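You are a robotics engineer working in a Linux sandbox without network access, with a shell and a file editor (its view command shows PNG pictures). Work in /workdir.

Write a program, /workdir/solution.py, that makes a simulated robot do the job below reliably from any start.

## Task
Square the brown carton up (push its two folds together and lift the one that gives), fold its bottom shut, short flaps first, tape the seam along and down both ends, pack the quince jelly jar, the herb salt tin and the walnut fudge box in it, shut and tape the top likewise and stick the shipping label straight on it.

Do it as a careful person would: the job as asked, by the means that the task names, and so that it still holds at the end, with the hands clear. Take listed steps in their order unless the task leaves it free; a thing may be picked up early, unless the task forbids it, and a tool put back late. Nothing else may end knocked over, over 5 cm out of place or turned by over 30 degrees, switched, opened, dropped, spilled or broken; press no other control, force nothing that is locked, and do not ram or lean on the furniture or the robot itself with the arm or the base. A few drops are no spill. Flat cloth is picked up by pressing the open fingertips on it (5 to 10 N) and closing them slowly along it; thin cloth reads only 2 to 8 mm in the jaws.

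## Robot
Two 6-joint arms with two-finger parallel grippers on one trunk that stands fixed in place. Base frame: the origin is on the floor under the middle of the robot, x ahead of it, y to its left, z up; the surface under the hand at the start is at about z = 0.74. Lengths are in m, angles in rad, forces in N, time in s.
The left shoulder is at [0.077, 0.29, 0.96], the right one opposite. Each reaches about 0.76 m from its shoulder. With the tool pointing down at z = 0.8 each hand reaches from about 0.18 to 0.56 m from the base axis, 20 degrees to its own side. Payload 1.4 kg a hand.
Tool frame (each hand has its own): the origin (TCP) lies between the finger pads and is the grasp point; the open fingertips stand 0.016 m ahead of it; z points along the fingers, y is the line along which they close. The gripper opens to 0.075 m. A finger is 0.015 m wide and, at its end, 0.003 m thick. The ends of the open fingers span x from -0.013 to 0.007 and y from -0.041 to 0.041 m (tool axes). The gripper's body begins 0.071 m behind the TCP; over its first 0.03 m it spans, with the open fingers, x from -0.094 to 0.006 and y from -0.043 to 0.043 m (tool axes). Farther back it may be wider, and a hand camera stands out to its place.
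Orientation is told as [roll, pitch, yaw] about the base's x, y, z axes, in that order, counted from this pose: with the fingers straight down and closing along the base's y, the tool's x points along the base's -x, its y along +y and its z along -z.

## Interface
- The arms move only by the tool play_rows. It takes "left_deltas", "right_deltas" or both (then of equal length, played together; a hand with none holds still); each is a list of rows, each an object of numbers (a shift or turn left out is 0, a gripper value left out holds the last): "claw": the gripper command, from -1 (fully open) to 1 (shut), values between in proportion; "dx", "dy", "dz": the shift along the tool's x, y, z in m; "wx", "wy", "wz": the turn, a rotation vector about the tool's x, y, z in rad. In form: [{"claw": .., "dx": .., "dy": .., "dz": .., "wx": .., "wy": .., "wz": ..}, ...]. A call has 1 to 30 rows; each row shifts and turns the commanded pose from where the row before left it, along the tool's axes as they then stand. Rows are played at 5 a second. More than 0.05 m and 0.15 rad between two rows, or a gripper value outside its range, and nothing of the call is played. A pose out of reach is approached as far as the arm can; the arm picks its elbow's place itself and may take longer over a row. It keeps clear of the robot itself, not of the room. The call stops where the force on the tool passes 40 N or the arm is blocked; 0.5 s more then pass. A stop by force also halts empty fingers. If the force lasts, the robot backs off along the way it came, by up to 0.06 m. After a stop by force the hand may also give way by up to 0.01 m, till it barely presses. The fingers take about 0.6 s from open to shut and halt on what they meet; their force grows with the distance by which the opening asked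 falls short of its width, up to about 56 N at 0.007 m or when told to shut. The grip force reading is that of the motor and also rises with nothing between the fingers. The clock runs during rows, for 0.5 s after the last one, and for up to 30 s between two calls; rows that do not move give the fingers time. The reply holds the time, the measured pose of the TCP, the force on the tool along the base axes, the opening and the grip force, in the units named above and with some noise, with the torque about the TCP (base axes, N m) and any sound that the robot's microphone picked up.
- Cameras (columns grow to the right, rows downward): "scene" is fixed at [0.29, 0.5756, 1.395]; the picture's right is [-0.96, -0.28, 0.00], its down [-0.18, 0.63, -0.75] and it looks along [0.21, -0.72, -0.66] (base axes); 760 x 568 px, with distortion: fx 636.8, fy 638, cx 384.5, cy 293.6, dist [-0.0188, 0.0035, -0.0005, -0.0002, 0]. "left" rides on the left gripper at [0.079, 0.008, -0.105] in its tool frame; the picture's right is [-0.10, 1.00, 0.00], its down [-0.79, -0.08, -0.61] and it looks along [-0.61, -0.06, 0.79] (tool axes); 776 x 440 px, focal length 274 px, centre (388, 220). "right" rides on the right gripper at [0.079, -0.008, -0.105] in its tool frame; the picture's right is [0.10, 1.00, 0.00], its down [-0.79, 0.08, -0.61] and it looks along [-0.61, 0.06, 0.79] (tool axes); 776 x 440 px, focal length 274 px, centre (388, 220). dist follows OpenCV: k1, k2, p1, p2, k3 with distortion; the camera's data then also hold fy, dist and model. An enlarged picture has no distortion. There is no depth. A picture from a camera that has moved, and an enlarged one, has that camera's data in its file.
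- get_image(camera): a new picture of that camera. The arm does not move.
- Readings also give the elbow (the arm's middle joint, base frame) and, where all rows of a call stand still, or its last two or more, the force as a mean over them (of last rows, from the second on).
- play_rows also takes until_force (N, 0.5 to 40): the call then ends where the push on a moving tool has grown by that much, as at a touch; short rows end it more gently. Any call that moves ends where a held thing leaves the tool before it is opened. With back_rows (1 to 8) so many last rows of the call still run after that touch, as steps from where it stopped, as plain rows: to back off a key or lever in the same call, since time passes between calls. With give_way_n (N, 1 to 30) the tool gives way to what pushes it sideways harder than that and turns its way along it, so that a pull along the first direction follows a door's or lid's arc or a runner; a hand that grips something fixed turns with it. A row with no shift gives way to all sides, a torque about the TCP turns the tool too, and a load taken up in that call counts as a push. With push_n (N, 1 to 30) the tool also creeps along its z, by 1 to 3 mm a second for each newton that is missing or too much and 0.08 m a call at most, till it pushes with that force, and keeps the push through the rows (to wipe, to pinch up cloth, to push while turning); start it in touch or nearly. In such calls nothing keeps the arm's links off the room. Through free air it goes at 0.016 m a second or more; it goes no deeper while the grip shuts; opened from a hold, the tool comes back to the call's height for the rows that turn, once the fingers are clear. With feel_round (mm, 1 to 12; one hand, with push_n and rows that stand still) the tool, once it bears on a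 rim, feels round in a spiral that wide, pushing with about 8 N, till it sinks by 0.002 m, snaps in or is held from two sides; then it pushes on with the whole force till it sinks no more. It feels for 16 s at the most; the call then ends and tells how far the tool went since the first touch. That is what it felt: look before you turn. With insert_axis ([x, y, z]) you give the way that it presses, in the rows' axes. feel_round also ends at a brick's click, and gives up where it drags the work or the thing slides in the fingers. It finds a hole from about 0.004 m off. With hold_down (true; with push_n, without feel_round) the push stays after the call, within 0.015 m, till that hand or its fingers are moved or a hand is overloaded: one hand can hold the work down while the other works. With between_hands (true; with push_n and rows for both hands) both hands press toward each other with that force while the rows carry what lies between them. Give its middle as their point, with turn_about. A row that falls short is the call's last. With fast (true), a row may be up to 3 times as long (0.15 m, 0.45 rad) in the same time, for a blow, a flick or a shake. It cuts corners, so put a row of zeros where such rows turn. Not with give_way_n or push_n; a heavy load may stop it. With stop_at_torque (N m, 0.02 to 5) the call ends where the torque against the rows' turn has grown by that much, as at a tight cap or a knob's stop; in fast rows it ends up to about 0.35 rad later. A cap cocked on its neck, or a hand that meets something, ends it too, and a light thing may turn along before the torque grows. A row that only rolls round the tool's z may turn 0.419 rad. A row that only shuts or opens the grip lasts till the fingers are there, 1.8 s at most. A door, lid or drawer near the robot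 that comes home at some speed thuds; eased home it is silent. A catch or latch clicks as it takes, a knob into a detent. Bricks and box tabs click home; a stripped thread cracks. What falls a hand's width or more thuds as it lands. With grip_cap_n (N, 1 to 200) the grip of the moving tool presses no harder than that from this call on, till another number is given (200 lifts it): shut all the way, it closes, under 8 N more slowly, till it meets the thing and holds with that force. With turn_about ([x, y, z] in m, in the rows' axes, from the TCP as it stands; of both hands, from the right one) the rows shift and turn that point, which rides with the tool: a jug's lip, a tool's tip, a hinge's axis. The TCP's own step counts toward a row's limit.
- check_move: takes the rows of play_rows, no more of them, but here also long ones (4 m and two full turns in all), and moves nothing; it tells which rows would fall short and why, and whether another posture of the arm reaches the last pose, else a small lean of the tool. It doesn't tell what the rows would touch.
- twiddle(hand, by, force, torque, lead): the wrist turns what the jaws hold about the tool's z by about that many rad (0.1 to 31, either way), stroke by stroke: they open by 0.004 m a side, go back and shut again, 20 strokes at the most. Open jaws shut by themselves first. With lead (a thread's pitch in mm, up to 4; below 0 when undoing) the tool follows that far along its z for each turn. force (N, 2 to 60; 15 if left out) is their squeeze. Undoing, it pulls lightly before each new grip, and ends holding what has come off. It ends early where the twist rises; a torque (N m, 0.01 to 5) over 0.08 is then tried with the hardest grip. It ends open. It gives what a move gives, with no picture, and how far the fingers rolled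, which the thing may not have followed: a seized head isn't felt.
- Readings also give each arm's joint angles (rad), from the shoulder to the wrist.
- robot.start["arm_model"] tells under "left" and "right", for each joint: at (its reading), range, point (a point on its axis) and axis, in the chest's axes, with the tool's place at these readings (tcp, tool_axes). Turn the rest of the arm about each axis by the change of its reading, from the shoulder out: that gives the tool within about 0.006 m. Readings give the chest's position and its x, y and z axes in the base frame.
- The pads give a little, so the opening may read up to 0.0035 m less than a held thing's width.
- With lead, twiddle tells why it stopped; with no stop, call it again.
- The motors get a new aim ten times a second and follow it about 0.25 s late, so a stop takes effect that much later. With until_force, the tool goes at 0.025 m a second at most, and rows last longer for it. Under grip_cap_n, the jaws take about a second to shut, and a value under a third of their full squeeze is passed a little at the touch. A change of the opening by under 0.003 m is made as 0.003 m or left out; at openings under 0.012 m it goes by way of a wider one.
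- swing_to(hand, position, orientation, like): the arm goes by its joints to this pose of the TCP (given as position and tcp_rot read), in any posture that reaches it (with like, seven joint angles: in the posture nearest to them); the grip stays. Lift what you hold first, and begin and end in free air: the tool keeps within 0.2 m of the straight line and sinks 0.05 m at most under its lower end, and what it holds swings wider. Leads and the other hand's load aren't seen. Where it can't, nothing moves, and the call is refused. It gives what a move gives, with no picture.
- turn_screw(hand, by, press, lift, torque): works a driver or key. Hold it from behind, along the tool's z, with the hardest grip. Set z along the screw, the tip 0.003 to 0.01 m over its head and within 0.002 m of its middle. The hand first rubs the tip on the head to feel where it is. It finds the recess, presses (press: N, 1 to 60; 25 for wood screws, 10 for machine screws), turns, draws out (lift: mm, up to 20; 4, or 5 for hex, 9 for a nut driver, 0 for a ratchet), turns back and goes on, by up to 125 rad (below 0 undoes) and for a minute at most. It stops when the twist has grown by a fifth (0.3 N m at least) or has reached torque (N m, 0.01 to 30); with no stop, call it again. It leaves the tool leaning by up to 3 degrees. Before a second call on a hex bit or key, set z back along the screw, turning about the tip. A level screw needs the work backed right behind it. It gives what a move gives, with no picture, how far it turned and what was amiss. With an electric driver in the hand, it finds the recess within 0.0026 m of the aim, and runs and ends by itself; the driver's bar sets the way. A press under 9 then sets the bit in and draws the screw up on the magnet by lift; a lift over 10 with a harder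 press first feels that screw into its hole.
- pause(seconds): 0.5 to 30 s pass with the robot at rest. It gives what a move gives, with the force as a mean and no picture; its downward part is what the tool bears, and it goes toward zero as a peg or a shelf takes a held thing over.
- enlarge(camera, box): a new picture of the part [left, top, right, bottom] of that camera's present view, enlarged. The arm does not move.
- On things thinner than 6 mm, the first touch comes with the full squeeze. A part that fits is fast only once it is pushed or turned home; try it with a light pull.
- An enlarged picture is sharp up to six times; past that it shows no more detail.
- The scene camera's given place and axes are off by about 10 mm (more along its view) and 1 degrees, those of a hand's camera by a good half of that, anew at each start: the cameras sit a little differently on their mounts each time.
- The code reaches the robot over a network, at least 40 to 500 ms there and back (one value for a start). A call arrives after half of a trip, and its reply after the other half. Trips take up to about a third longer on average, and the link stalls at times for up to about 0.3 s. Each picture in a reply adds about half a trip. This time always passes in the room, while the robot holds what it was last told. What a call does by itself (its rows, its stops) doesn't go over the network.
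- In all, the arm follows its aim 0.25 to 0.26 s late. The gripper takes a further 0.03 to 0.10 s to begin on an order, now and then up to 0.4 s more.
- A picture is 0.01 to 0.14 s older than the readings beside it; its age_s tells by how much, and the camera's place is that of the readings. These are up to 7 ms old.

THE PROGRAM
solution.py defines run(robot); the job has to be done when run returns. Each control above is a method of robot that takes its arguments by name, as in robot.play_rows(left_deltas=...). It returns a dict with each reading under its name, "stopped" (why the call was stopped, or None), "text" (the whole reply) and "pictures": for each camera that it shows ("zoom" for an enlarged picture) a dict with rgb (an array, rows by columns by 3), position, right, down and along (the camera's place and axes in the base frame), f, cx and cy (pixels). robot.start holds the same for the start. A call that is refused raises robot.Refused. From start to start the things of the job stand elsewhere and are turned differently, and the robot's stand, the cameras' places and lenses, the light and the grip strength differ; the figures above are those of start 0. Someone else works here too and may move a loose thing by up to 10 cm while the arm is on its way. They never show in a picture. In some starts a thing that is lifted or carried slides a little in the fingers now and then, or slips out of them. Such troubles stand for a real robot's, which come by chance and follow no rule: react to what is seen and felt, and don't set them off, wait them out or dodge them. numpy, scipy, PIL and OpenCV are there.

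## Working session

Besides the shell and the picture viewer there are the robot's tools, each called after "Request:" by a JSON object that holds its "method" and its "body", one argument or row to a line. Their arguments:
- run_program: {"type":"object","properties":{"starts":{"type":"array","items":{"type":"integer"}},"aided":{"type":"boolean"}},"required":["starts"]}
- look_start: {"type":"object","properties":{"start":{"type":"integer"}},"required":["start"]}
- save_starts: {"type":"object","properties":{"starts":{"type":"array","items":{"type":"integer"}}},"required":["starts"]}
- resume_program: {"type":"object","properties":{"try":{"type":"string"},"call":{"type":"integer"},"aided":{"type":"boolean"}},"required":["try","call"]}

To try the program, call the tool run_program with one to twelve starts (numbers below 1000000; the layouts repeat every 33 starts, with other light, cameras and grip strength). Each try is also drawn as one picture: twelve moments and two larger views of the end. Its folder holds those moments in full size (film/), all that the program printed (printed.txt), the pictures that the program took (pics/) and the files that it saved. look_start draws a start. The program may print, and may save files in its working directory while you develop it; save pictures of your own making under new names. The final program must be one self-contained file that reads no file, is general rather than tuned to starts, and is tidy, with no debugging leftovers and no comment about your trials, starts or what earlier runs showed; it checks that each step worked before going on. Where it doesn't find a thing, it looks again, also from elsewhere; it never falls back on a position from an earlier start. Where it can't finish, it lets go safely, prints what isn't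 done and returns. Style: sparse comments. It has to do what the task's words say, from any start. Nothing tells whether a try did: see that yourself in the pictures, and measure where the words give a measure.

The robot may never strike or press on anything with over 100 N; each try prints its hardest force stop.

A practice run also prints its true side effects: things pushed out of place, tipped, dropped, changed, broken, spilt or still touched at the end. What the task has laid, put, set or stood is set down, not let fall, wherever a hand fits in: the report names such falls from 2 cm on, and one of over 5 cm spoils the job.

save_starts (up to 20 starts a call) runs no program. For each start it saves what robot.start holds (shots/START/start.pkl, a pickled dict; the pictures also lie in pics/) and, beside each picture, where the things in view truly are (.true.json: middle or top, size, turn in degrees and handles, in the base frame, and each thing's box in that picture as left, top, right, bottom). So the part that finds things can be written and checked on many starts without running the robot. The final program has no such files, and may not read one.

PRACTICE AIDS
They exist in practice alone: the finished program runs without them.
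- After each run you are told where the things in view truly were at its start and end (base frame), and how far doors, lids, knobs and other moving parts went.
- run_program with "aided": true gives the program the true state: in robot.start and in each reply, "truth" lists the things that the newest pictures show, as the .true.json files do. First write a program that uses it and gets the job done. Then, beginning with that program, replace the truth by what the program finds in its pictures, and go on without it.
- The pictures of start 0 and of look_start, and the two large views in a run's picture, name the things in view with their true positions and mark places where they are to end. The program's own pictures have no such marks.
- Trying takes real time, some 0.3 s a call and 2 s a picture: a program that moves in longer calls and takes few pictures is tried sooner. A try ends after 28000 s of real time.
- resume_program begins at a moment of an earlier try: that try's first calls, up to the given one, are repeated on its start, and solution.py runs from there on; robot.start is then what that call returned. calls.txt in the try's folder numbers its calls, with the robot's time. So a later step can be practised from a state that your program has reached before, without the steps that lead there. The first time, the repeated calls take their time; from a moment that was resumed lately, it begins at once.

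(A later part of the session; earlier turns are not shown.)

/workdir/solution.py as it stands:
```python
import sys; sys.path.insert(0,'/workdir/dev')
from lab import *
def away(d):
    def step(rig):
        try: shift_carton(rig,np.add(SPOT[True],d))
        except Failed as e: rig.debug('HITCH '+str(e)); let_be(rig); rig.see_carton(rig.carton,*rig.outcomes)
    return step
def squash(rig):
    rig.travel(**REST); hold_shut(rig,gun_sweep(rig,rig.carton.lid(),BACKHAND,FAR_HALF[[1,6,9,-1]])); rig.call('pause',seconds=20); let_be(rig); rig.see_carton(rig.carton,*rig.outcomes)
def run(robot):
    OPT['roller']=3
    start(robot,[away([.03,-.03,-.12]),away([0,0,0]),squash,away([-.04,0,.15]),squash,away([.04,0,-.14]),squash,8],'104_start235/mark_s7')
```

```bash
cd /workdir; ls runs | tail -5; wc -l src/*.py; cat src/l_label.py; grep -n "label" runs/104_start240/log.txt | head -40
```

```text
104_start243
104_start244
105_start235
106_start235
107_start235
   163 src/a_geom.py
   296 src/b_arm.py
   307 src/c_rig.py
   105 src/d_things.py
   175 src/e_camera.py
   151 src/f_survey.py
   162 src/g_seeing.py
   420 src/h_carton.py
   164 src/i_shut.py
   204 src/j_pack.py
   244 src/k_tape.py
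   109 src/l_label.py
   290 src/m_job.py
  2790 total
# ---------------------------------------------------------------- the label

def plan_label(rig, L, lid):
    """A pinch on the label's overhanging corner, how the label tips in it on the stand, and its place on the lid."""
    slant, side, roll, turn, first, last = grid(range(15, 76, 15), (-1, 1), (-1, 1), (0, 180), range(0, 31, 5),
                                                (5, 10, 15))
    ahead, up = np.c_[np.cos(rad(slant)), -side * np.sin(rad(slant)), 0 * slant], roll[:, None] * EZ
    tips = np.c_[0 * slant - 0.03, side * 0.02, 0 * slant]
    holds = pose(np.stack([np.cross(up, ahead), up, ahead], -1), tips) @ shift(-TIP)

    def tipped(pitch, across):
        corner = np.c_[0 * slant + LABEL[0] / 2, -side * across, 0 * slant]
        return shift(corner) @ pose(rotv(np.cross(EZ, ahead) * rad(pitch)[:, None])) @ shift(-corner)

    taken = tipped(first, 0.02)
    places = pose(rz(rad(turn))) @ shift(side[:, None] * EY * 0.037)
    laid = places @ tipped(last, LABEL[1] / 2)
    meeting = pose((taken @ holds)[:, :3, :3], tips) @ shift(-TIP)
    low = pose((laid @ holds)[:, :3, :3], apply(places @ holds, TIP) + EZ * 0.006) @ shift(-TIP)
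    options = np.array([meeting @ shift(-EZ * 0.04), meeting, taken @ holds, laid @ holds, low @ shift(-EZ * 0.04)])
    stages = [(T, rig.solids(without=['sheet'])) for T in (L, L, L, lid, lid)]
    k = rig['left'].select('place the label', options, stages,
                           beyond_tips(0.01), first * .012 + last * .015 + abs(slant - 60) * .003, 0.008)
    return holds[k], meeting[k], taken[k], places[k], laid[k], low[k]


def take_label(rig, lid):
    """The left hand pinches the label's overhanging corner and lifts it off its stand. Returns the plan for it."""
    L = raised(rig.see('label', 'left', closely=True), LABEL_HEIGHT)
    H, meeting, taken, place, laid, low = plan_label(rig, L, lid)
    rig.travel(left=L @ meeting @ shift(-EZ * 0.04), jaws={'left': 0.035})
    del rig.things['sheet']
    rig.move(left=L @ meeting, step=0.015)
    rig.settle('left')
    parts = np.linspace(0, 1, 7)
    rig.play({'left': [between(L @ meeting, L @ taken @ H, t) for t in parts] + [L @ taken @ H] * 2},
             {'left': 0.024 * (1 - parts)})
    rig.move(left=raised(rig['left'].aim, 0.025), step=0.008)
    rig['left'].carry(apply(inv(H), shell([*-LABEL / 2, 0], [*LABEL / 2, 0], .02)))
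    return H, lid @ place, lid @ laid @ H, lid @ low


def see_label(rig, L, held):
    """How the label lies off the pose L, if clearly so, as a motion in the level plane, and its outline's share."""
    def motion(x):
        return shift(L[:3, 3] + [*x[:2], 0]) @ pose(rz(x[2])) @ shift(-L[:3, 3])

    def model(x):
        third = LABEL[0] / 3
        T, droop = nudge(motion(x) @ L, [0, 0, *x[3:6], 0]) @ shift(-EX * LABEL[0] / 2), pose(ry(x[6]), EX * third)
        return [([plate(F, [-.001, -LABEL[1] / 2], [third, LABEL[1] / 2], 0)
                  for F in (T, T @ droop, T @ droop @ droop)], LIGHT)]

    views = rig.glance(apply(L, shell([-.09] * 3, [.09] * 3, 1)))
    spread = [.01, .01, .2, *np.array([.005, .15, .1, .06]) * (1 if held else 0.02)]
    for aside in (.5, 0, None):
        x, share, errors = fit(views, model, np.r_[np.zeros(6), 0.12 * held], spread, (.02, .012, .008, .004, .003))
        rig.debug_label(views, L, x[:6], share, errors)
        off = np.abs(x[:3]) > [0.007, 0.007, rad(4)]
        if aside is None or (share > 0.55 and errors[:2].max() < 0.003 and not off.any()):
            return motion(x[:3] * off), share
        views += rig.visit('right', L[:3, 3], [.3, aside, -1], 0.28)


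def stick_label(rig):
    """The left hand lays the label on one half of the lid; the right one presses it on, part by part."""
    left, lid = rig['left'], rig.see_carton(rig.carton).lid()
    H, D, T, low = take_label(rig, lid)
    rig.travel(left=raised(T, 0.03))
    rig.settle('left')
    left.carry()
    off, share = see_label(rig, left.now() @ inv(H), True)
    need(share > 0.3, 'the label is not in the fingers')
    back = rig.see_carton(rig.carton).lid() @ inv(lid)
    D, T, low = back @ D, back @ inv(off) @ T, back @ inv(off) @ low
    dabs = [D @ shift([u, v, 0]) for u, v in ((.025, 0), (.042, 0), (.008, 0), (-.012, 0), (-.04, 0))]
    stages = [*((dabs[0], {**rig.solids(), **left.solids(low @ shift(-EZ * back), .01)}) for back in (0, .04)),
              (raised(dabs[0], .04), {**rig.solids(), **left.solids(raised(T, .03), .01)}),
              (dabs[1], rig.solids()), (dabs[-1], rig.solids())]
    K = rig['right'].choose('press the label on', stages, lambda R: 0.5 * np.arccos(-R[:, 2, 2]))

    def dab(P):
        rig.move(right=[raised(P @ K, .015), raised(P @ K, .003)], step=.015)
        rig.move(right=P @ K, step=.005, pushes={'right': -EZ * 6})

    def lift():
        rig.press(right=0 * EZ)
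        rig.move(right=raised(rig['right'].aim, .015))

    rig.move(left=raised(T, 0.02))
    rig.settle('left')
    rig.move(left=[T, low], step=.008)
    rig.travel(right=raised(dabs[0] @ K, .04), jaws={'right': 0})
    dab(dabs[0])
    rig.grip('left', .008, 3)
    rig.move(left=raised(low, .002) @ shift(-EZ * .04), step=.008)
    rig.travel(left=REST['left'])
    for P in dabs[1:]:
        lift()
        dab(P)
    lift()
    rig.travel(right=REST['right'])
    rig.label = D


def check_label(rig):
    off, share = see_label(rig, rig.label, False)
    need(share > 0.3, 'the label is not on the lid')
    need(abs(heading(off[:3, 0])) < rad(10), 'the label is on askew')
2:  found box [-1 -1] jar [-2  1] tin [-3  1] gun [3 1] label [-2 -1] table [ 249 -714] 0.0 1.24 4
238:[683 1174s] stick_label [ 481 -201  795] yaw=132 up=-1.00 wall=91.2 bb=90 fb=90 lb=90 rb=90 | err=[ 1.1  0.5 -0.2] rot=[-0.  -0.   0.6] wall-0.2  sl:0.71/1.8 
239:[686 1183s] take_label label at [553 213] moved [-1  2] err [-2.6  1. ] 0.3 tilt 0 1
240:  label sl [ -5.1  -5.1 -10.2   5.6   4.1  -3.9] 0.55 [2.2 2.7 3.3] true [ 1 -5 -9] -8.0 28
241:  label slr [-0.4 -8.8 -3.9  2.4  6.1  1.7] 0.72 [1.5 1.  1.2] true [ 0 -5 -8] -8.0 28
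242:  label slrr [-0.1 -8.7 -3.9  1.9  6.1  1.3] 0.80 [1.  0.8 0.9] true [-1 -5 -7] -8.0 28
243:[707 1222s] stick_label [ 481 -201  795] yaw=132 up=-1.00 wall=91.2 bb=90 fb=90 lb=90 rb=90 | err=[ 0.6  0.  -0.2] rot=[-0.  -0.   0.9] wall-0.5  sl:0.83/1.8 
244:  label slr [ 2.   0.1 -4.1  0.   0.  -0. ] 0.60 [0.7 0.8 1.1] true [0 0 1] -4.7 0
245:  label slrr [ 1.7  0.5 -4.2  0.   0.  -0. ] 0.64 [0.6 0.6 0.9] true [0 0 1] -4.7 0
246:  label slrrr [ 1.4  0.2 -4.1  0.   0.  -0. ] 0.71 [0.5 0.5 0.8] true [0 0 1] -4.7 0
```

```bash
cd /workdir; for d in runs/101_* runs/104_*; do echo "== $d"; grep "  label s" $d/log.txt | awk '{print}' | cut -c1-130; done 2>/dev/null | head -130; cat tmp/build.py
```

```text
== runs/101_start219
  label sl [ 0.6 -0.9 -3.3 -4.5  6.9  0.9] 0.66 [1.3 1.4 1.8] true [-3  1 -6] -6.0 28
  label slr [-1.  -4.2 -1.1  0.   0.   0. ] 0.46 [0.8 0.8 1.3] true [ 0 -3  1] -0.5 0
  label slrr [-0.5 -3.4 -0.9 -0.   0.   0. ] 0.60 [0.6 0.6 1.1] true [ 0 -3  1] -0.5 0
== runs/101_start223
  label sl [-3.  -4.2  1.2  0.8 -1.6  0.5] 0.71 [2.3 2.8 1.3] true [-5  0 -2] 0.0 25
  label slr [-3.9  0.   1.   0.  -0.   0. ] 0.63 [0.7 0.7 0.9] true [-4  1  1] 1.5 0
== runs/101_start225
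  label sl [ 2.4 -6.1 -1.  -0.4  5.1  1.3] 0.63 [1.4 1.4 1.9] true [ 3 -4 -8] -2.7 24
  label slr [ 1.7 -6.9 -1.1  0.   0.   0. ] 0.50 [0.7 0.8 1.2] true [ 2 -7  1] -0.8 0
  label slrr [ 1.6 -6.9 -1.   0.   0.   0. ] 0.61 [0.6 0.6 0.9] true [ 2 -7  1] -0.8 0
== runs/101_start226
  label sl [ 5.9 -7.3  5.1 -3.9  7.2 -0.5] 0.75 [1.3 1.3 1.7] true [ 3 -3 -9] 2.3 28
  label slr [ 7.1 -7.8  4.1 -4.2  6.5 -0.7] 0.73 [1.1 1.  1.5] true [ 4 -2 -8] 2.3 27
  label slrr [ 8.3 -7.6  4.8 -5.3  7.4 -0. ] 0.72 [0.8 0.8 1.1] true [ 5 -2 -8] 2.3 27
  label slr [-5.  -0.2 -0.  -0.   0.  -0. ] 0.62 [0.6 0.6 1. ] true [-6  1  1] 0.2 0
== runs/101_start227
  label sl [ 2.8  1.7 -1.4 -1.1  3.5 -1.5] 0.44 [5.9 4.9 8.2] true [ -4   2 -10] -5.0 28
  label slr [-2.8 -3.1 -1.7 -1.8  6.8 -0.8] 0.76 [1.  0.9 1.4] true [ -5   2 -11] -5.0 28
  label slr [-3.5 -3.9 -0.6  0.   0.  -0. ] 0.60 [0.7 0.7 1.2] true [-5 -3  1] -0.2 0
== runs/101_start228
  label sl [ 0.6 -0.3 -0.5 -1.1  7.4 -0.1] 0.71 [1.6 1.6 2.3] true [ 1  3 -8] -4.1 28
  label slr [ 0.7  0.2 -0.3  0.   0.  -0. ] 0.61 [0.7 0.7 1.1] true [ 0 -1  1] -0.4 0
== runs/101_start229
  label sl [ 2.5 -2.6 -1.2  0.2  5.5  0.6] 0.72 [1.5 1.7 1.5] true [ 1  2 -7] -3.7 23
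  label slr [ 1.9 -6.1 -1.1  0.  -0.   0. ] 0.59 [0.7 0.7 1. ] true [ 1 -4  1] -0.7 0
== runs/101_start230
== runs/101_start231
  label sl [  3.  -13.1  -0.4  -0.1   6.3   2.1] 0.57 [2.5 2.  2.5] true [ 5 -7 -8] -2.7 24
  label slr [  5.2 -10.9  -0.8  -2.3   6.2   2.2] 0.66 [1.  1.  1.3] true [ 4 -7 -7] -2.7 24
  label slrr [  5.1 -10.8  -0.8  -2.4   6.2   2.1] 0.70 [0.7 0.8 0.9] true [ 4 -7 -6] -2.7 24
  label slr [ 4.7  0.1 -0.2 -0.   0.   0. ] 0.56 [0.9 0.9 1.4] true [5 2 1] -0.1 0
== runs/101_start232
  label sl [ 1.2 -5.9  2.5 -0.5 -6.5  0.9] 0.61 [2.  2.3 2.5] true [ 2 -2 -5] 2.7 25
  label slr [ 2.4 -4.7  2.7  0.   0.   0. ] 0.64 [0.7 0.8 1.1] true [ 3 -3  1] 2.8 0
== runs/101_start237
  label sl [ 4.4  0.5 -0.3 -1.   5.2  1.6] 0.67 [1.2 1.  1.5] true [ 2  3 -8] -3.0 24
  label slr [ 4.2 -1.1 -0.3 -0.   0.  -0. ] 0.62 [0.6 0.6 1. ] true [ 2 -2  1] -0.5 0
== runs/101_start239
  label sl [ 2.7 -8.8 -5.1 -1.4  5.  -0.7] 0.71 [1.5 1.2 2.1] true [ 3 -4 -7] -7.3 27
  label slr [ 2.7 -9.1 -4.8 -1.1  6.1  0. ] 0.80 [0.9 0.9 1.1] true [ 3 -5 -7] -7.3 27
  label slrr [ 2.5 -9.  -4.7 -0.9  6.2 -0.1] 0.86 [0.6 0.7 0.9] true [ 2 -6 -7] -7.3 27
  label slr [ 3.  -0.3  1.  -0.   0.  -0. ] 0.59 [0.7 0.7 1. ] true [3 2 1] 0.8 0
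== runs/104_start220
  label sl [ 3.2 -6.4 -6.   1.7  5.4 -4.4] 0.91 [1.  1.4 1.6] true [ 3  0 -7] -4.4 28
  label slr [ 3.7 -6.5 -5.3  1.6  5.9 -4.2] 0.79 [0.8 1.1 1.5] true [ 3 -1 -6] -4.4 28
  label slrr [ 4.7 -4.5 -0.6  0.   8.1 -1. ] 0.90 [0.6 0.7 0.9] true [ 4 -2 -7] -4.4 28
  label slr [ 2.6 -5.5  0.1  0.   0.  -0. ] 0.59 [0.7 0.7 1.1] true [ 1 -5  1] -0.6 0
== runs/104_start230
  label sl [-2.2 -1.2  0.2  1.7  7.   1.2] 0.60 [1.7 2.  2.5] true [ 0  3 -7] -1.7 23
  label slr [-2.9 -1.5 -0.4  0.   0.   0. ] 0.63 [0.7 0.7 1.1] true [-3  0  1] -0.8 0
== runs/104_start233
  label sl [-2.2 -4.  -1.9 -0.1  6.4 -1. ] 0.81 [1.  1.5 2. ] true [-3  0 -7] -4.2 28
  label slr [-5.2 -3.7 -0.5 -0.   0.  -0. ] 0.63 [0.7 0.7 1.2] true [-6 -3  1] -0.8 0
== runs/104_start234
  label sl [ 4.4 -9.3 -1.9  1.8  6.2  2.8] 0.65 [2.4 3.2 1.4] true [ 4 -8 -3] -4.5 23
  label slr [  5.7 -10.7  -2.2   1.3   6.1   2. ] 0.72 [0.9 1.  1.1] true [ 4 -9 -3] -4.5 23
  label slrr [  5.7 -10.4  -1.6   2.4   7.1   1. ] 0.68 [0.7 0.8 1. ] true [  4 -10  -3] -4.5 23
  label slr [ 9.5  0.1 -1.5 -0.   0.   0. ] 0.54 [0.7 0.7 1.1] true [9 0 1] -1.5 0
  label slrr [ 9.6  0.3 -1.7  0.  -0.   0. ] 0.53 [0.6 0.6 1. ] true [9 0 1] -1.5 0
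  label slrrr [ 9.8  0.6 -1.9  0.  -0.   0. ] 0.59 [0.5 0.5 0.9] true [9 0 1] -1.5 0
== runs/104_start235
  label sl [ 3.1 -2.8 -2.5  3.5  6.1  2.9] 0.66 [1.5 2.1 2. ] true [ 2 -3 -7] -4.1 23
  label slr [ 5.4 -6.9 -2.5  0.   0.   0. ] 0.56 [0.6 0.7 1. ] true [ 3 -6  1] -2.7 0
== runs/104_start236
  label sl [ 0.3  2.1 -0.6 -0.2  5.8  1.3] 0.66 [1.8 2.5 1.9] true [ -1   3 -10] -2.8 23
  label slr [ 4.   0.8 -0.  -0.   0.   0. ] 0.52 [0.7 0.7 1.1] true [2 2 1] -0.4 0
  label slrr [ 4.1  0.7  0.1  0.   0.  -0. ] 0.64 [0.6 0.6 0.9] true [2 2 1] -0.4 0
== runs/104_start238
  label sl [ 5.9 -5.9 -1.5 -2.3  2.5 -3.1] 0.52 [3.1 2.8 6.9] true [  1  -4 -10] -6.2 28
  label slr [ 1.6 -7.7 -3.9 -1.3  5.7 -2.8] 0.76 [1.8 1.7 1.5] true [  1  -5 -10] -6.2 28
  label slrr [  3.8 -10.4  -2.8  -2.7   6.4  -0.7] 0.77 [0.8 0.8 1. ] true [  2  -6 -10] -6.2 28
  label slr [ 1.1  3.1 -2.2  0.   0.  -0. ] 0.56 [0.9 0.8 1.4] true [1 4 1] -2.2 0
== runs/104_start240
  label sl [ -5.1  -5.1 -10.2   5.6   4.1  -3.9] 0.55 [2.2 2.7 3.3] true [ 1 -5 -9] -8.0 28
  label slr [-0.4 -8.8 -3.9  2.4  6.1  1.7] 0.72 [1.5 1.  1.2] true [ 0 -5 -8] -8.0 28
  label slrr [-0.1 -8.7 -3.9  1.9  6.1  1.3] 0.80 [1.  0.8 0.9] true [-1 -5 -7] -8.0 28
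  label slr [ 2.   0.1 -4.1  0.   0.  -0. ] 0.60 [0.7 0.8 1.1] true [0 0 1] -4.7 0
  label slrr [ 1.7  0.5 -4.2  0.   0.  -0. ] 0.64 [0.6 0.6 0.9] true [0 0 1] -4.7 0
  label slrrr [ 1.4  0.2 -4.1  0.   0.  -0. ] 0.71 [0.5 0.5 0.8] true [0 0 1] -4.7 0
== runs/104_start241
  label sl [-4.7 -5.8 -6.   4.5  3.9 -3.6] 0.49 [1.3 2.1 3.2] true [ 0  3 -6] -2.8 23
  label slr [ 2.5 -1.2 -1.1 -2.1  6.   2.9] 0.66 [0.9 1.1 1.4] true [ 0  3 -6] -2.8 23
  label slr [ 1.8  0.6 -0.8  0.   0.  -0. ] 0.58 [0.8 0.8 1.3] true [2 3 1] -1.0 0
== runs/104_start242
  label sl [-0.9 -8.  -2.4 -1.1  5.1  0.8] 0.74 [1.2 1.3 1.7] true [ 2 -2 -8] -5.8 28
  label slr [ 0.9 -8.6 -2.3 -2.1  5.1  0.8] 0.76 [0.9 0.8 1.2] true [ 1 -3 -8] -5.8 28
  label slrr [ 0.9 -8.5 -2.3 -1.9  5.2  0.6] 0.82 [0.6 0.7 0.9] true [ 0 -4 -8] -5.8 28
  label slr [-1.9  0.2 -2.   0.  -0.  -0. ] 0.62 [0.8 0.8 1.3] true [-2  3  1] -2.4 0
== runs/104_start243
  label sl [-2.6 -8.4 -7.6  1.1  4.7 -3.9] 0.82 [1.1 1.3 2. ] true [ 1  0 -8] -3.6 27
  label slr [ 1.4 -5.3 -0.4 -2.2  6.   1.1] 0.77 [0.9 0.9 1.3] true [ 0 -1 -8] -3.6 27
  label slr [-2.  -7.  -0.5  0.   0.  -0. ] 0.69 [0.6 0.6 1.1] true [-1 -5  1] 0.5 0
  label slrr [-1.7 -6.4 -0.3 -0.   0.  -0. ] 0.71 [0.5 0.5 0.9] true [-1 -5  1] 0.5 0
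== runs/104_start244
  label sl [ 4.9 -2.4  0.5 -0.5 -0.2  1.3] 0.69 [1.5 1.8 2.1] true [ 4  0 -6] -0.2 26
  label slr [ 4.6 -1.3  0.2 -0.   0.  -0. ] 0.61 [0.7 0.7 1.1] true [ 4 -1  1] 0.3 0
"""builds the self-contained solution: python tmp/build.py [out]"""
import glob,re,sys,ast
src=[open(f).read().strip('\n') for f in sorted(glob.glob('/workdir/src/[a-z]_*.py'))]
text='\n\n\n'.join(src)+'\n'
lines=[l for l in text.split('\n') if not re.match(r'\s*(rig|self)\.(debug\w*|mark)\(',l)]
text='\n'.join(lines)
ast.parse(text)
for k,l in enumerate(lines):
    if len(l)>120: print('long',k+1,len(l),l.strip()[:70])
    if re.search(r'debug|mark\(',l): print('left',k+1,l)
open(sys.argv[1] if len(sys.argv)>1 else '/workdir/solution.py','w').write(text)
print(len(lines),'lines')
```

```bash
cd /workdir; sed -i 's/off = np.abs(x\[:3\]) > \[0.007, 0.007, rad(4)\]/off = np.abs(x[:3]) > [0.007, 0.007, rad(2)]/' src/l_label.py; grep -n "rad(2)\]" src/l_label.py; python tmp/build.py; cp solution.py tmp/built_108.py; cp -r src tmp/src_bak19; python -m pyflakes solution.py 2>&1 | head; grep -n "open(\|pickle\|truth\|OPT" solution.py | head
```

```text
59:        off = np.abs(x[:3]) > [0.007, 0.007, rad(2)]
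2783 lines
python3.13: No module named pyflakes
2674:def lay_flat_open(rig):
2696:            lay_flat_open(rig)
```

Request:
{"method": "run_program", "body": {
  "starts": [245,246,247,248,249,250,251,252,253,254,255,256]
}}

```text
start 245: the program ran to its end; ended at 1028 s after 609 calls; force stops 0; side effects: none; picture: runs/108_start245/film.png
truly, at the start (base frame, m): brown carton middle [0.438, -0.075, 0.742], turned -79.0 degrees; quince jelly jar middle [0.455, 0.098, 0.777], turned -113.0 degrees; brown carton inside top [0.391, -0.083, 0.816], turned -79.0 degrees; herb salt tin middle [0.482, 0.192, 0.77], turned -78.0 degrees; walnut fudge box middle [0.341, 0.183, 0.758], turned -23.0 degrees; shipping label middle [0.593, 0.167, 0.815], turned -99.0 degrees; brown carton left bottom flap middle [0.347, -0.059, 0.748], turned to 0.0 degrees (shut 90.0, open 0.0); brown carton front bottom flap middle [0.349, -0.091, 0.742], turned to 0.0 degrees (shut 90.0, open 0.0); brown carton back bottom flap middle [0.376, -0.234, 0.751], turned to 0.0 degrees (shut 90.0, open 0.0); brown carton left wall middle [0.431, -0.043, 0.748], turned to 2.0 degrees (shut 90.0, open 0.0); brown carton right bottom flap middle [0.386, -0.265, 0.744], turned to -0.0 degrees (shut 90.0, open 0.0); brown carton back wall middle [0.464, -0.217, 0.751], turned to 178.0 degrees (shut 90.0, open 0.0); brown carton right wall middle [0.471, -0.249, 0.744], turned to 2.0 degrees (shut 90.0, open 0.0); brown carton left top flap middle [0.516, -0.026, 0.748], turned to 0.0 degrees (shut 90.0, open 0.0); brown carton front top flap middle [0.526, -0.058, 0.742], turned to 0.0 degrees (shut 90.0, open 0.0); brown carton back top flap middle [0.553, -0.2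, 0.751], turned to 0.0 degrees (shut 90.0, open 0.0)
truly, at the end (base frame, m): brown carton middle [0.429, -0.254, 0.795], turned 132.0 degrees; shipping label middle [0.511, -0.175, 0.85], turned -138.0 degrees; brown carton front top flap middle [0.456, -0.229, 0.848], turned to 90.2 degrees (shut 90.0, open 0.0); brown carton right top flap middle [0.436, -0.15, 0.844], turned to 90.0 degrees (shut 90.0, open 0.0); brown carton right wall middle [0.41, -0.123, 0.795], turned to 88.0 degrees (shut 90.0, open 0.0); brown carton back top flap middle [0.508, -0.175, 0.848], turned to 90.3 degrees (shut 90.0, open 0.0); brown carton left top flap middle [0.528, -0.255, 0.844], turned to 90.0 degrees (shut 90.0, open 0.0); brown carton front bottom flap middle [0.456, -0.229, 0.742], turned to 90.0 degrees (shut 90.0, open 0.0); brown carton back wall middle [0.535, -0.15, 0.795], turned to 92.0 degrees (shut 90.0, open 0.0); brown carton left wall middle [0.554, -0.281, 0.795], turned to 88.0 degrees (shut 90.0, open 0.0); red tape gun middle [0.455, -0.439, 0.769], turned -16.0 degrees
truly, parts that move: brown carton left bottom flap turns from 90 (shut) to 0 (open) degrees: 0 at the start, 0 to 144.1 on the way, 89.7 at the end; brown carton front bottom flap turns from 90 (shut) to 0 (open) degrees: 0 at the start, -13.7 to 90.3 on the way, 90 at the end; brown carton back bottom flap turns from 90 (shut) to 0 (open) degrees: 0 at the start, -19.9 to 90.3 on the way, 90 at the end; brown carton left wall turns from 90 (shut) to 0 (open) degrees: 2 at the start, 2 to 135 on the way, 88 at the end; brown carton right bottom flap turns from 90 (shut) to 0 (open) degrees: -0 at the start, -0.1 to 141.4 on the way, 89.7 at the end; brown carton back wall turns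 from 90 (shut) to 0 (open) degrees: 178 at the start, 45 to 178 on the way, 92 at the end; brown carton right wall turns from 90 (shut) to 0 (open) degrees: 2 at the start, 2 to 135 on the way, 88 at the end; brown carton left top flap turns from 90 (shut) to 0 (open) degrees: 0 at the start, -1.5 to 148.7 on the way, 90 at the end
Starting afresh, since the arm was stopped (stopped in row 4 (left hand): the held thing left the tool; the commanded pose is now the measured one).
The carton is packed, taped and labelled.

start 246: the program ran to its end; ended at 1139 s after 616 calls; force stops 0; side effects: none; picture: runs/108_start246/film.png
truly, at the start (base frame, m): brown carton middle [0.488, -0.129, 0.742], turned -116.0 degrees; quince jelly jar middle [0.504, 0.052, 0.777], turned -75.0 degrees; brown carton inside top [0.446, -0.109, 0.816], turned -116.0 degrees; herb salt tin middle [0.504, 0.151, 0.77], turned -79.0 degrees; walnut fudge box middle [0.406, 0.082, 0.758], turned -73.0 degrees; shipping label middle [0.616, 0.069, 0.815], turned -98.0 degrees; brown carton back bottom flap middle [0.344, -0.22, 0.751], turned to 0.0 degrees (shut 90.0, open 0.0); brown carton right bottom flap middle [0.334, -0.252, 0.744], turned to -0.0 degrees (shut 90.0, open 0.0); brown carton front bottom flap middle [0.407, -0.09, 0.742], turned to 0.0 degrees (shut 90.0, open 0.0); brown carton left bottom flap middle [0.425, -0.062, 0.748], turned to 0.0 degrees (shut 90.0, open 0.0); brown carton back wall middle [0.425, -0.26, 0.751], turned to 178.0 degrees (shut 90.0, open 0.0); brown carton left wall middle [0.503, -0.1, 0.748], turned to 2.0 degrees (shut 90.0, open 0.0); brown carton back top flap middle [0.506, -0.299, 0.751], turned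 to 0.0 degrees (shut 90.0, open 0.0); brown carton front top flap middle [0.569, -0.168, 0.742], turned to 0.0 degrees (shut 90.0, open 0.0); brown carton left top flap middle [0.58, -0.137, 0.748], turned to 0.0 degrees (shut 90.0, open 0.0)
truly, at the end (base frame, m): brown carton middle [0.435, -0.253, 0.795], turned 133.0 degrees; walnut fudge box middle [0.51, -0.182, 0.765], turned 132.0 degrees; shipping label middle [0.513, -0.177, 0.85], turned -139.0 degrees; brown carton front top flap middle [0.462, -0.228, 0.848], turned to 90.2 degrees (shut 90.0, open 0.0); brown carton right top flap middle [0.441, -0.15, 0.844], turned to 90.0 degrees (shut 90.0, open 0.0); brown carton right wall middle [0.415, -0.123, 0.795], turned to 88.8 degrees (shut 90.0, open 0.0); brown carton back top flap middle [0.515, -0.175, 0.848], turned to 90.3 degrees (shut 90.0, open 0.0); brown carton left top flap middle [0.535, -0.253, 0.844], turned to 90.0 degrees (shut 90.0, open 0.0); brown carton right bottom flap middle [0.441, -0.15, 0.745], turned to 89.7 degrees (shut 90.0, open 0.0); brown carton back wall middle [0.542, -0.15, 0.795], turned to 91.2 degrees (shut 90.0, open 0.0); brown carton left wall middle [0.561, -0.279, 0.795], turned to 88.8 degrees (shut 90.0, open 0.0)
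truly, parts that move: brown carton back bottom flap turns from 90 (shut) to 0 (open) degrees: 0 at the start, -17.3 to 90.3 on the way, 90 at the end; brown carton right bottom flap turns from 90 (shut) to 0 (open) degrees: -0 at the start, -0.1 to 145 on the way, 89.7 at the end; brown carton front bottom flap turns from 90 (shut) to 0 (open) degrees: 0 at the start, -17.9 to 90.3 on the way, 90 at the end; brown carton left bottom flap turns from 90 (shut) to 0 (open) degrees: 0 at the start, 0 to 143.5 on the way, 89.7 at the end; brown carton back wall turns from 90 (shut) to 0 (open) degrees: 178 at the start, 45 to 178 on the way, 91.2 at the end; brown carton left wall turns from 90 (shut) to 0 (open) degrees: 2 at the start, 2 to 135 on the way, 88.8 at the end; brown carton back top flap turns from 90 (shut) to 0 (open) degrees: 0 at the start, -0.3 to 90.3 on the way, 90.3 at the end; brown carton front top flap turns from 90 (shut) to 0 (open) degrees: 0 at the start, 0 to 90.3 on the way, 90.2 at the end
The carton is packed, taped and labelled.

start 247: the program ran to its end; ended at 1085 s after 653 calls; force stops 0; side effects: none; picture: runs/108_start247/film.png
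truly, at the start (base frame, m): brown carton middle [0.504, -0.198, 0.742], turned -99.0 degrees; quince jelly jar middle [0.449, 0.02, 0.777], turned -95.0 degrees; brown carton inside top [0.458, -0.191, 0.816], turned -99.0 degrees; herb salt tin middle [0.415, 0.137, 0.77], turned -98.0 degrees; walnut fudge box middle [0.325, 0.097, 0.758], turned 109.0 degrees; shipping label middle [0.553, 0.039, 0.815], turned -109.0 degrees; brown carton left bottom flap middle [0.424, -0.153, 0.748], turned to 0.0 degrees (shut 90.0, open 0.0); brown carton front bottom flap middle [0.415, -0.185, 0.742], turned to 0.0 degrees (shut 90.0, open 0.0); brown carton back bottom flap middle [0.394, -0.328, 0.751], turned to 0.0 degrees (shut 90.0, open 0.0); brown carton left wall middle [0.509, -0.166, 0.748], turned to 2.0 degrees (shut 90.0, open 0.0); brown carton right bottom flap middle [0.393, -0.361, 0.744], turned to -0.0 degrees (shut 90.0, open 0.0); brown carton back wall middle [0.483, -0.342, 0.751], turned to 178.0 degrees (shut 90.0, open 0.0); brown carton right wall middle [0.478, -0.374, 0.744], turned to 2.0 degrees (shut 90.0, open 0.0); brown carton left top flap middle [0.594, -0.179, 0.748], turned to 0.0 degrees (shut 90.0, open 0.0); brown carton front top flap middle [0.593, -0.212, 0.742], turned to 0.0 degrees (shut 90.0, open 0.0); brown carton back top flap middle [0.572, -0.355, 0.751], turned to 0.0 degrees (shut 90.0, open 0.0)
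truly, at the end (base frame, m): brown carton middle [0.436, -0.25, 0.795], turned 133.0 degrees; shipping label middle [0.516, -0.174, 0.85], turned -137.0 degrees; brown carton front top flap middle [0.463, -0.225, 0.848], turned to 90.2 degrees (shut 90.0, open 0.0); brown carton right top flap middle [0.441, -0.147, 0.844], turned to 90.0 degrees (shut 90.0, open 0.0); brown carton right wall middle [0.416, -0.121, 0.795], turned to 88.6 degrees (shut 90.0, open 0.0); brown carton back top flap middle [0.515, -0.171, 0.848], turned to 90.3 degrees (shut 90.0, open 0.0); brown carton left top flap middle [0.537, -0.249, 0.844], turned to 90.0 degrees (shut 90.0, open 0.0); brown carton left wall middle [0.563, -0.276, 0.795], turned to 88.6 degrees (shut 90.0, open 0.0); brown carton back wall middle [0.542, -0.146, 0.795], turned to 91.4 degrees (shut 90.0, open 0.0)
truly, parts that move: brown carton left bottom flap turns from 90 (shut) to 0 (open) degrees: 0 at the start, 0 to 142 on the way, 89.7 at the end; brown carton front bottom flap turns from 90 (shut) to 0 (open) degrees: 0 at the start, -19 to 90.3 on the way, 90 at the end; brown carton back bottom flap turns from 90 (shut) to 0 (open) degrees: 0 at the start, -16.3 to 90.3 on the way, 90 at the end; brown carton left wall turns from 90 (shut) to 0 (open) degrees: 2 at the start, 2 to 135 on the way, 88.6 at the end; brown carton right bottom flap turns from 90 (shut) to 0 (open) degrees: -0 at the start, -0 to 146.2 on the way, 89.7 at the end; brown carton back wall turns from 90 (shut) to 0 (open) degrees: 178 at the start, 45 to 178 on the way, 91.4 at the end; brown carton right wall turns from 90 (shut) to 0 (open) degrees: 2 at the start, 2 to 135 on the way, 88.6 at the end; brown carton left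 top flap turns from 90 (shut) to 0 (open) degrees: 0 at the start, -1.5 to 146.6 on the way, 90 at the end
Starting afresh, since the arm was stopped (stopped in row 6 (right hand): the held thing left the tool; the commanded pose is now the measured one).
Starting afresh, since the right hand finds no way to take the gun.
The carton is packed, taped and labelled.

start 248: the program ran to its end; ended at 1012 s after 595 calls; force stops 0; side effects: none; picture: runs/108_start248/film.png
truly, at the start (base frame, m): brown carton middle [0.475, -0.179, 0.742], turned -75.0 degrees; quince jelly jar middle [0.468, 0.086, 0.777], turned -88.0 degrees; brown carton inside top [0.43, -0.191, 0.816], turned -75.0 degrees; herb salt tin middle [0.442, 0.177, 0.77], turned -105.0 degrees; walnut fudge box middle [0.319, 0.128, 0.758], turned 90.0 degrees; shipping label middle [0.57, 0.093, 0.815], turned -81.0 degrees; brown carton left bottom flap middle [0.383, -0.169, 0.748], turned to 0.0 degrees (shut 90.0, open 0.0); brown carton front bottom flap middle [0.388, -0.202, 0.742], turned to 0.0 degrees (shut 90.0, open 0.0); brown carton left wall middle [0.467, -0.147, 0.748], turned to 2.0 degrees (shut 90.0, open 0.0); brown carton back bottom flap middle [0.425, -0.342, 0.751], turned to 0.0 degrees (shut 90.0, open 0.0); brown carton right bottom flap middle [0.437, -0.372, 0.744], turned to -0.0 degrees (shut 90.0, open 0.0); brown carton back wall middle [0.512, -0.319, 0.751], turned to 178.0 degrees (shut 90.0, open 0.0); brown carton left top flap middle [0.55, -0.125, 0.748], turned to 0.0 degrees (shut 90.0, open 0.0); brown carton front top flap middle [0.562, -0.156, 0.742], turned to 0.0 degrees (shut 90.0, open 0.0); brown carton back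 top flap middle [0.599, -0.296, 0.751], turned to 0.0 degrees (shut 90.0, open 0.0)
truly, at the end (base frame, m): brown carton middle [0.432, -0.254, 0.795], turned 132.0 degrees; shipping label middle [0.515, -0.178, 0.85], turned -141.0 degrees; brown carton front top flap middle [0.46, -0.229, 0.848], turned to 90.2 degrees (shut 90.0, open 0.0); brown carton right top flap middle [0.44, -0.15, 0.844], turned to 90.0 degrees (shut 90.0, open 0.0); brown carton right wall middle [0.414, -0.123, 0.795], turned to 88.0 degrees (shut 90.0, open 0.0); brown carton back top flap middle [0.512, -0.175, 0.848], turned to 90.3 degrees (shut 90.0, open 0.0); brown carton left top flap middle [0.532, -0.255, 0.844], turned to 90.0 degrees (shut 90.0, open 0.0); brown carton back wall middle [0.539, -0.151, 0.795], turned to 92.0 degrees (shut 90.0, open 0.0); brown carton left wall middle [0.557, -0.281, 0.795], turned to 88.0 degrees (shut 90.0, open 0.0)
truly, parts that move: brown carton left bottom flap turns from 90 (shut) to 0 (open) degrees: 0 at the start, 0 to 142 on the way, 89.7 at the end; brown carton front bottom flap turns from 90 (shut) to 0 (open) degrees: 0 at the start, -18.3 to 90.3 on the way, 90 at the end; brown carton left wall turns from 90 (shut) to 0 (open) degrees: 2 at the start, 2 to 135 on the way, 88 at the end; brown carton back bottom flap turns from 90 (shut) to 0 (open) degrees: 0 at the start, -15.5 to 90.4 on the way, 90 at the end; brown carton right bottom flap turns from 90 (shut) to 0 (open) degrees: -0 at the start, -0 to 146.9 on the way, 89.7 at the end; brown carton back wall turns from 90 (shut) to 0 (open) degrees: 178 at the start, 45 to 178 on the way, 92 at the end; brown carton left top flap turns from 90 (shut) to 0 (open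) degrees: 0 at the start, -1.5 to 146.2 on the way, 90 at the end; brown carton front top flap turns from 90 (shut) to 0 (open) degrees: 0 at the start, -3.2 to 90.3 on the way, 90.2 at the end
The carton is packed, taped and labelled.

start 249: the program ran to its end; ended at 1004 s after 598 calls; force stops 0; side effects: none; picture: runs/108_start249/film.png
truly, at the start (base frame, m): brown carton middle [0.413, -0.213, 0.742], turned -83.0 degrees; quince jelly jar middle [0.396, 0.01, 0.777], turned -90.0 degrees; brown carton inside top [0.367, -0.219, 0.816], turned -83.0 degrees; herb salt tin middle [0.423, 0.139, 0.77], turned -85.0 degrees; walnut fudge box middle [0.293, 0.052, 0.758], turned 30.0 degrees; shipping label middle [0.496, 0.036, 0.815], turned -111.0 degrees; brown carton left bottom flap middle [0.324, -0.191, 0.748], turned to 0.0 degrees (shut 90.0, open 0.0); brown carton front bottom flap middle [0.324, -0.224, 0.742], turned to 0.0 degrees (shut 90.0, open 0.0); brown carton left wall middle [0.41, -0.181, 0.748], turned to 2.0 degrees (shut 90.0, open 0.0); brown carton back bottom flap middle [0.341, -0.368, 0.751], turned to 0.0 degrees (shut 90.0, open 0.0); brown carton back wall middle [0.431, -0.357, 0.751], turned to 178.0 degrees (shut 90.0, open 0.0); brown carton right bottom flap middle [0.349, -0.4, 0.744], turned to -0.0 degrees (shut 90.0, open 0.0); brown carton left top flap middle [0.495, -0.171, 0.748], turned to 0.0 degrees (shut 90.0, open 0.0); brown carton front top flap middle [0.503, -0.203, 0.742], turned to 0.0 degrees (shut 90.0, open 0.0); brown carton right wall middle [0.435, -0.39, 0.744], turned to 2.0 degrees (shut 90.0, open 0.0); brown carton back top flap middle [0.52, -0.346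, 0.751], turned to 0.0 degrees (shut 90.0, open 0.0)
truly, at the end (base frame, m): brown carton middle [0.43, -0.252, 0.795], turned 133.0 degrees; shipping label middle [0.515, -0.181, 0.85], turned -139.0 degrees; brown carton front top flap middle [0.458, -0.227, 0.848], turned to 90.2 degrees (shut 90.0, open 0.0); brown carton right top flap middle [0.437, -0.148, 0.844], turned to 90.0 degrees (shut 90.0, open 0.0); brown carton right wall middle [0.411, -0.121, 0.795], turned to 88.2 degrees (shut 90.0, open 0.0); brown carton back top flap middle [0.51, -0.173, 0.848], turned to 90.3 degrees (shut 90.0, open 0.0); brown carton left top flap middle [0.53, -0.252, 0.844], turned to 90.0 degrees (shut 90.0, open 0.0); brown carton front bottom flap middle [0.458, -0.227, 0.742], turned to 90.0 degrees (shut 90.0, open 0.0); brown carton back wall middle [0.537, -0.148, 0.795], turned to 91.8 degrees (shut 90.0, open 0.0); brown carton left wall middle [0.556, -0.279, 0.795], turned to 88.2 degrees (shut 90.0, open 0.0)
truly, parts that move: brown carton left bottom flap turns from 90 (shut) to 0 (open) degrees: 0 at the start, 0 to 144.6 on the way, 89.7 at the end; brown carton front bottom flap turns from 90 (shut) to 0 (open) degrees: 0 at the start, -17 to 90.3 on the way, 90 at the end; brown carton left wall turns from 90 (shut) to 0 (open) degrees: 2 at the start, 2 to 135 on the way, 88.2 at the end; brown carton back bottom flap turns from 90 (shut) to 0 (open) degrees: 0 at the start, -16.7 to 90.3 on the way, 90 at the end; brown carton back wall turns from 90 (shut) to 0 (open) degrees: 178 at the start, 45 to 178 on the way, 91.8 at the end; brown carton right bottom flap turns from 90 (shut) to 0 (open) degrees: -0 at the start, -0 to 141.9 on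 the way, 89.7 at the end; brown carton left top flap turns from 90 (shut) to 0 (open) degrees: 0 at the start, -1.4 to 145.5 on the way, 90 at the end; brown carton front top flap turns from 90 (shut) to 0 (open) degrees: 0 at the start, -2.8 to 90.3 on the way, 90.2 at the end
The carton is packed, taped and labelled.

start 250: the program ran to its end; ended at 1155 s after 599 calls; force stops 0; side effects: none; picture: runs/108_start250/film.png
truly, at the start (base frame, m): brown carton middle [0.467, -0.061, 0.742], turned -87.0 degrees; quince jelly jar middle [0.458, 0.126, 0.777], turned -108.0 degrees; brown carton inside top [0.42, -0.063, 0.816], turned -87.0 degrees; herb salt tin middle [0.437, 0.228, 0.77], turned -90.0 degrees; walnut fudge box middle [0.331, 0.201, 0.758], turned -79.0 degrees; shipping label middle [0.564, 0.147, 0.815], turned -81.0 degrees; brown carton front bottom flap middle [0.377, -0.065, 0.742], turned to 0.0 degrees (shut 90.0, open 0.0); brown carton left bottom flap middle [0.379, -0.032, 0.748], turned to 0.0 degrees (shut 90.0, open 0.0); brown carton back bottom flap middle [0.384, -0.21, 0.751], turned to 0.0 degrees (shut 90.0, open 0.0); brown carton right bottom flap middle [0.389, -0.242, 0.744], turned to -0.0 degrees (shut 90.0, open 0.0); brown carton left wall middle [0.465, -0.028, 0.748], turned to 2.0 degrees (shut 90.0, open 0.0); brown carton back wall middle [0.474, -0.206, 0.751], turned to 178.0 degrees (shut 90.0, open 0.0); brown carton right wall middle [0.475, -0.238, 0.744], turned to 2.0 degrees (shut 90.0, open 0.0); brown carton left top flap middle [0.552, -0.024, 0.748], turned to 0.0 degrees (shut 90.0, open 0.0); brown carton front top flap middle [0.557, -0.057, 0.742], turned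 to 0.0 degrees (shut 90.0, open 0.0); brown carton back top flap middle [0.564, -0.201, 0.751], turned to 0.0 degrees (shut 90.0, open 0.0)
truly, at the end (base frame, m): brown carton middle [0.431, -0.253, 0.795], turned 133.0 degrees; shipping label middle [0.514, -0.181, 0.85], turned -137.0 degrees; brown carton front top flap middle [0.458, -0.228, 0.848], turned to 90.2 degrees (shut 90.0, open 0.0); brown carton right top flap middle [0.437, -0.15, 0.844], turned to 89.9 degrees (shut 90.0, open 0.0); brown carton right wall middle [0.412, -0.123, 0.795], turned to 88.8 degrees (shut 90.0, open 0.0); brown carton back top flap middle [0.511, -0.175, 0.848], turned to 90.2 degrees (shut 90.0, open 0.0); brown carton left top flap middle [0.532, -0.254, 0.844], turned to 89.9 degrees (shut 90.0, open 0.0); brown carton front bottom flap middle [0.458, -0.228, 0.742], turned to 90.0 degrees (shut 90.0, open 0.0); brown carton left wall middle [0.557, -0.28, 0.795], turned to 88.8 degrees (shut 90.0, open 0.0); brown carton back wall middle [0.538, -0.15, 0.795], turned to 91.2 degrees (shut 90.0, open 0.0)
truly, parts that move: brown carton front bottom flap turns from 90 (shut) to 0 (open) degrees: 0 at the start, -16.2 to 90.1 on the way, 90 at the end; brown carton left bottom flap turns from 90 (shut) to 0 (open) degrees: 0 at the start, 0 to 141.9 on the way, 89.7 at the end; brown carton back bottom flap turns from 90 (shut) to 0 (open) degrees: 0 at the start, -17 to 90.4 on the way, 90 at the end; brown carton right bottom flap turns from 90 (shut) to 0 (open) degrees: -0 at the start, -0 to 146.4 on the way, 89.7 at the end; brown carton left wall turns from 90 (shut) to 0 (open) degrees: 2 at the start, 2 to 135 on the way, 88.8 at the end; brown carton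 back wall turns from 90 (shut) to 0 (open) degrees: 178 at the start, 45 to 178 on the way, 91.2 at the end; brown carton right wall turns from 90 (shut) to 0 (open) degrees: 2 at the start, 2 to 135 on the way, 88.8 at the end; brown carton left top flap turns from 90 (shut) to 0 (open) degrees: 0 at the start, -1.2 to 141.2 on the way, 89.9 at the end
Starting afresh, since the arm was stopped (stopped in row 4 (right hand): the held thing left the tool; the commanded pose is now the measured one).
The carton is packed, taped and labelled.

start 251: the program ran to its end; ended at 1168 s after 602 calls; force stops 0; side effects: none; picture: runs/108_start251/film.png
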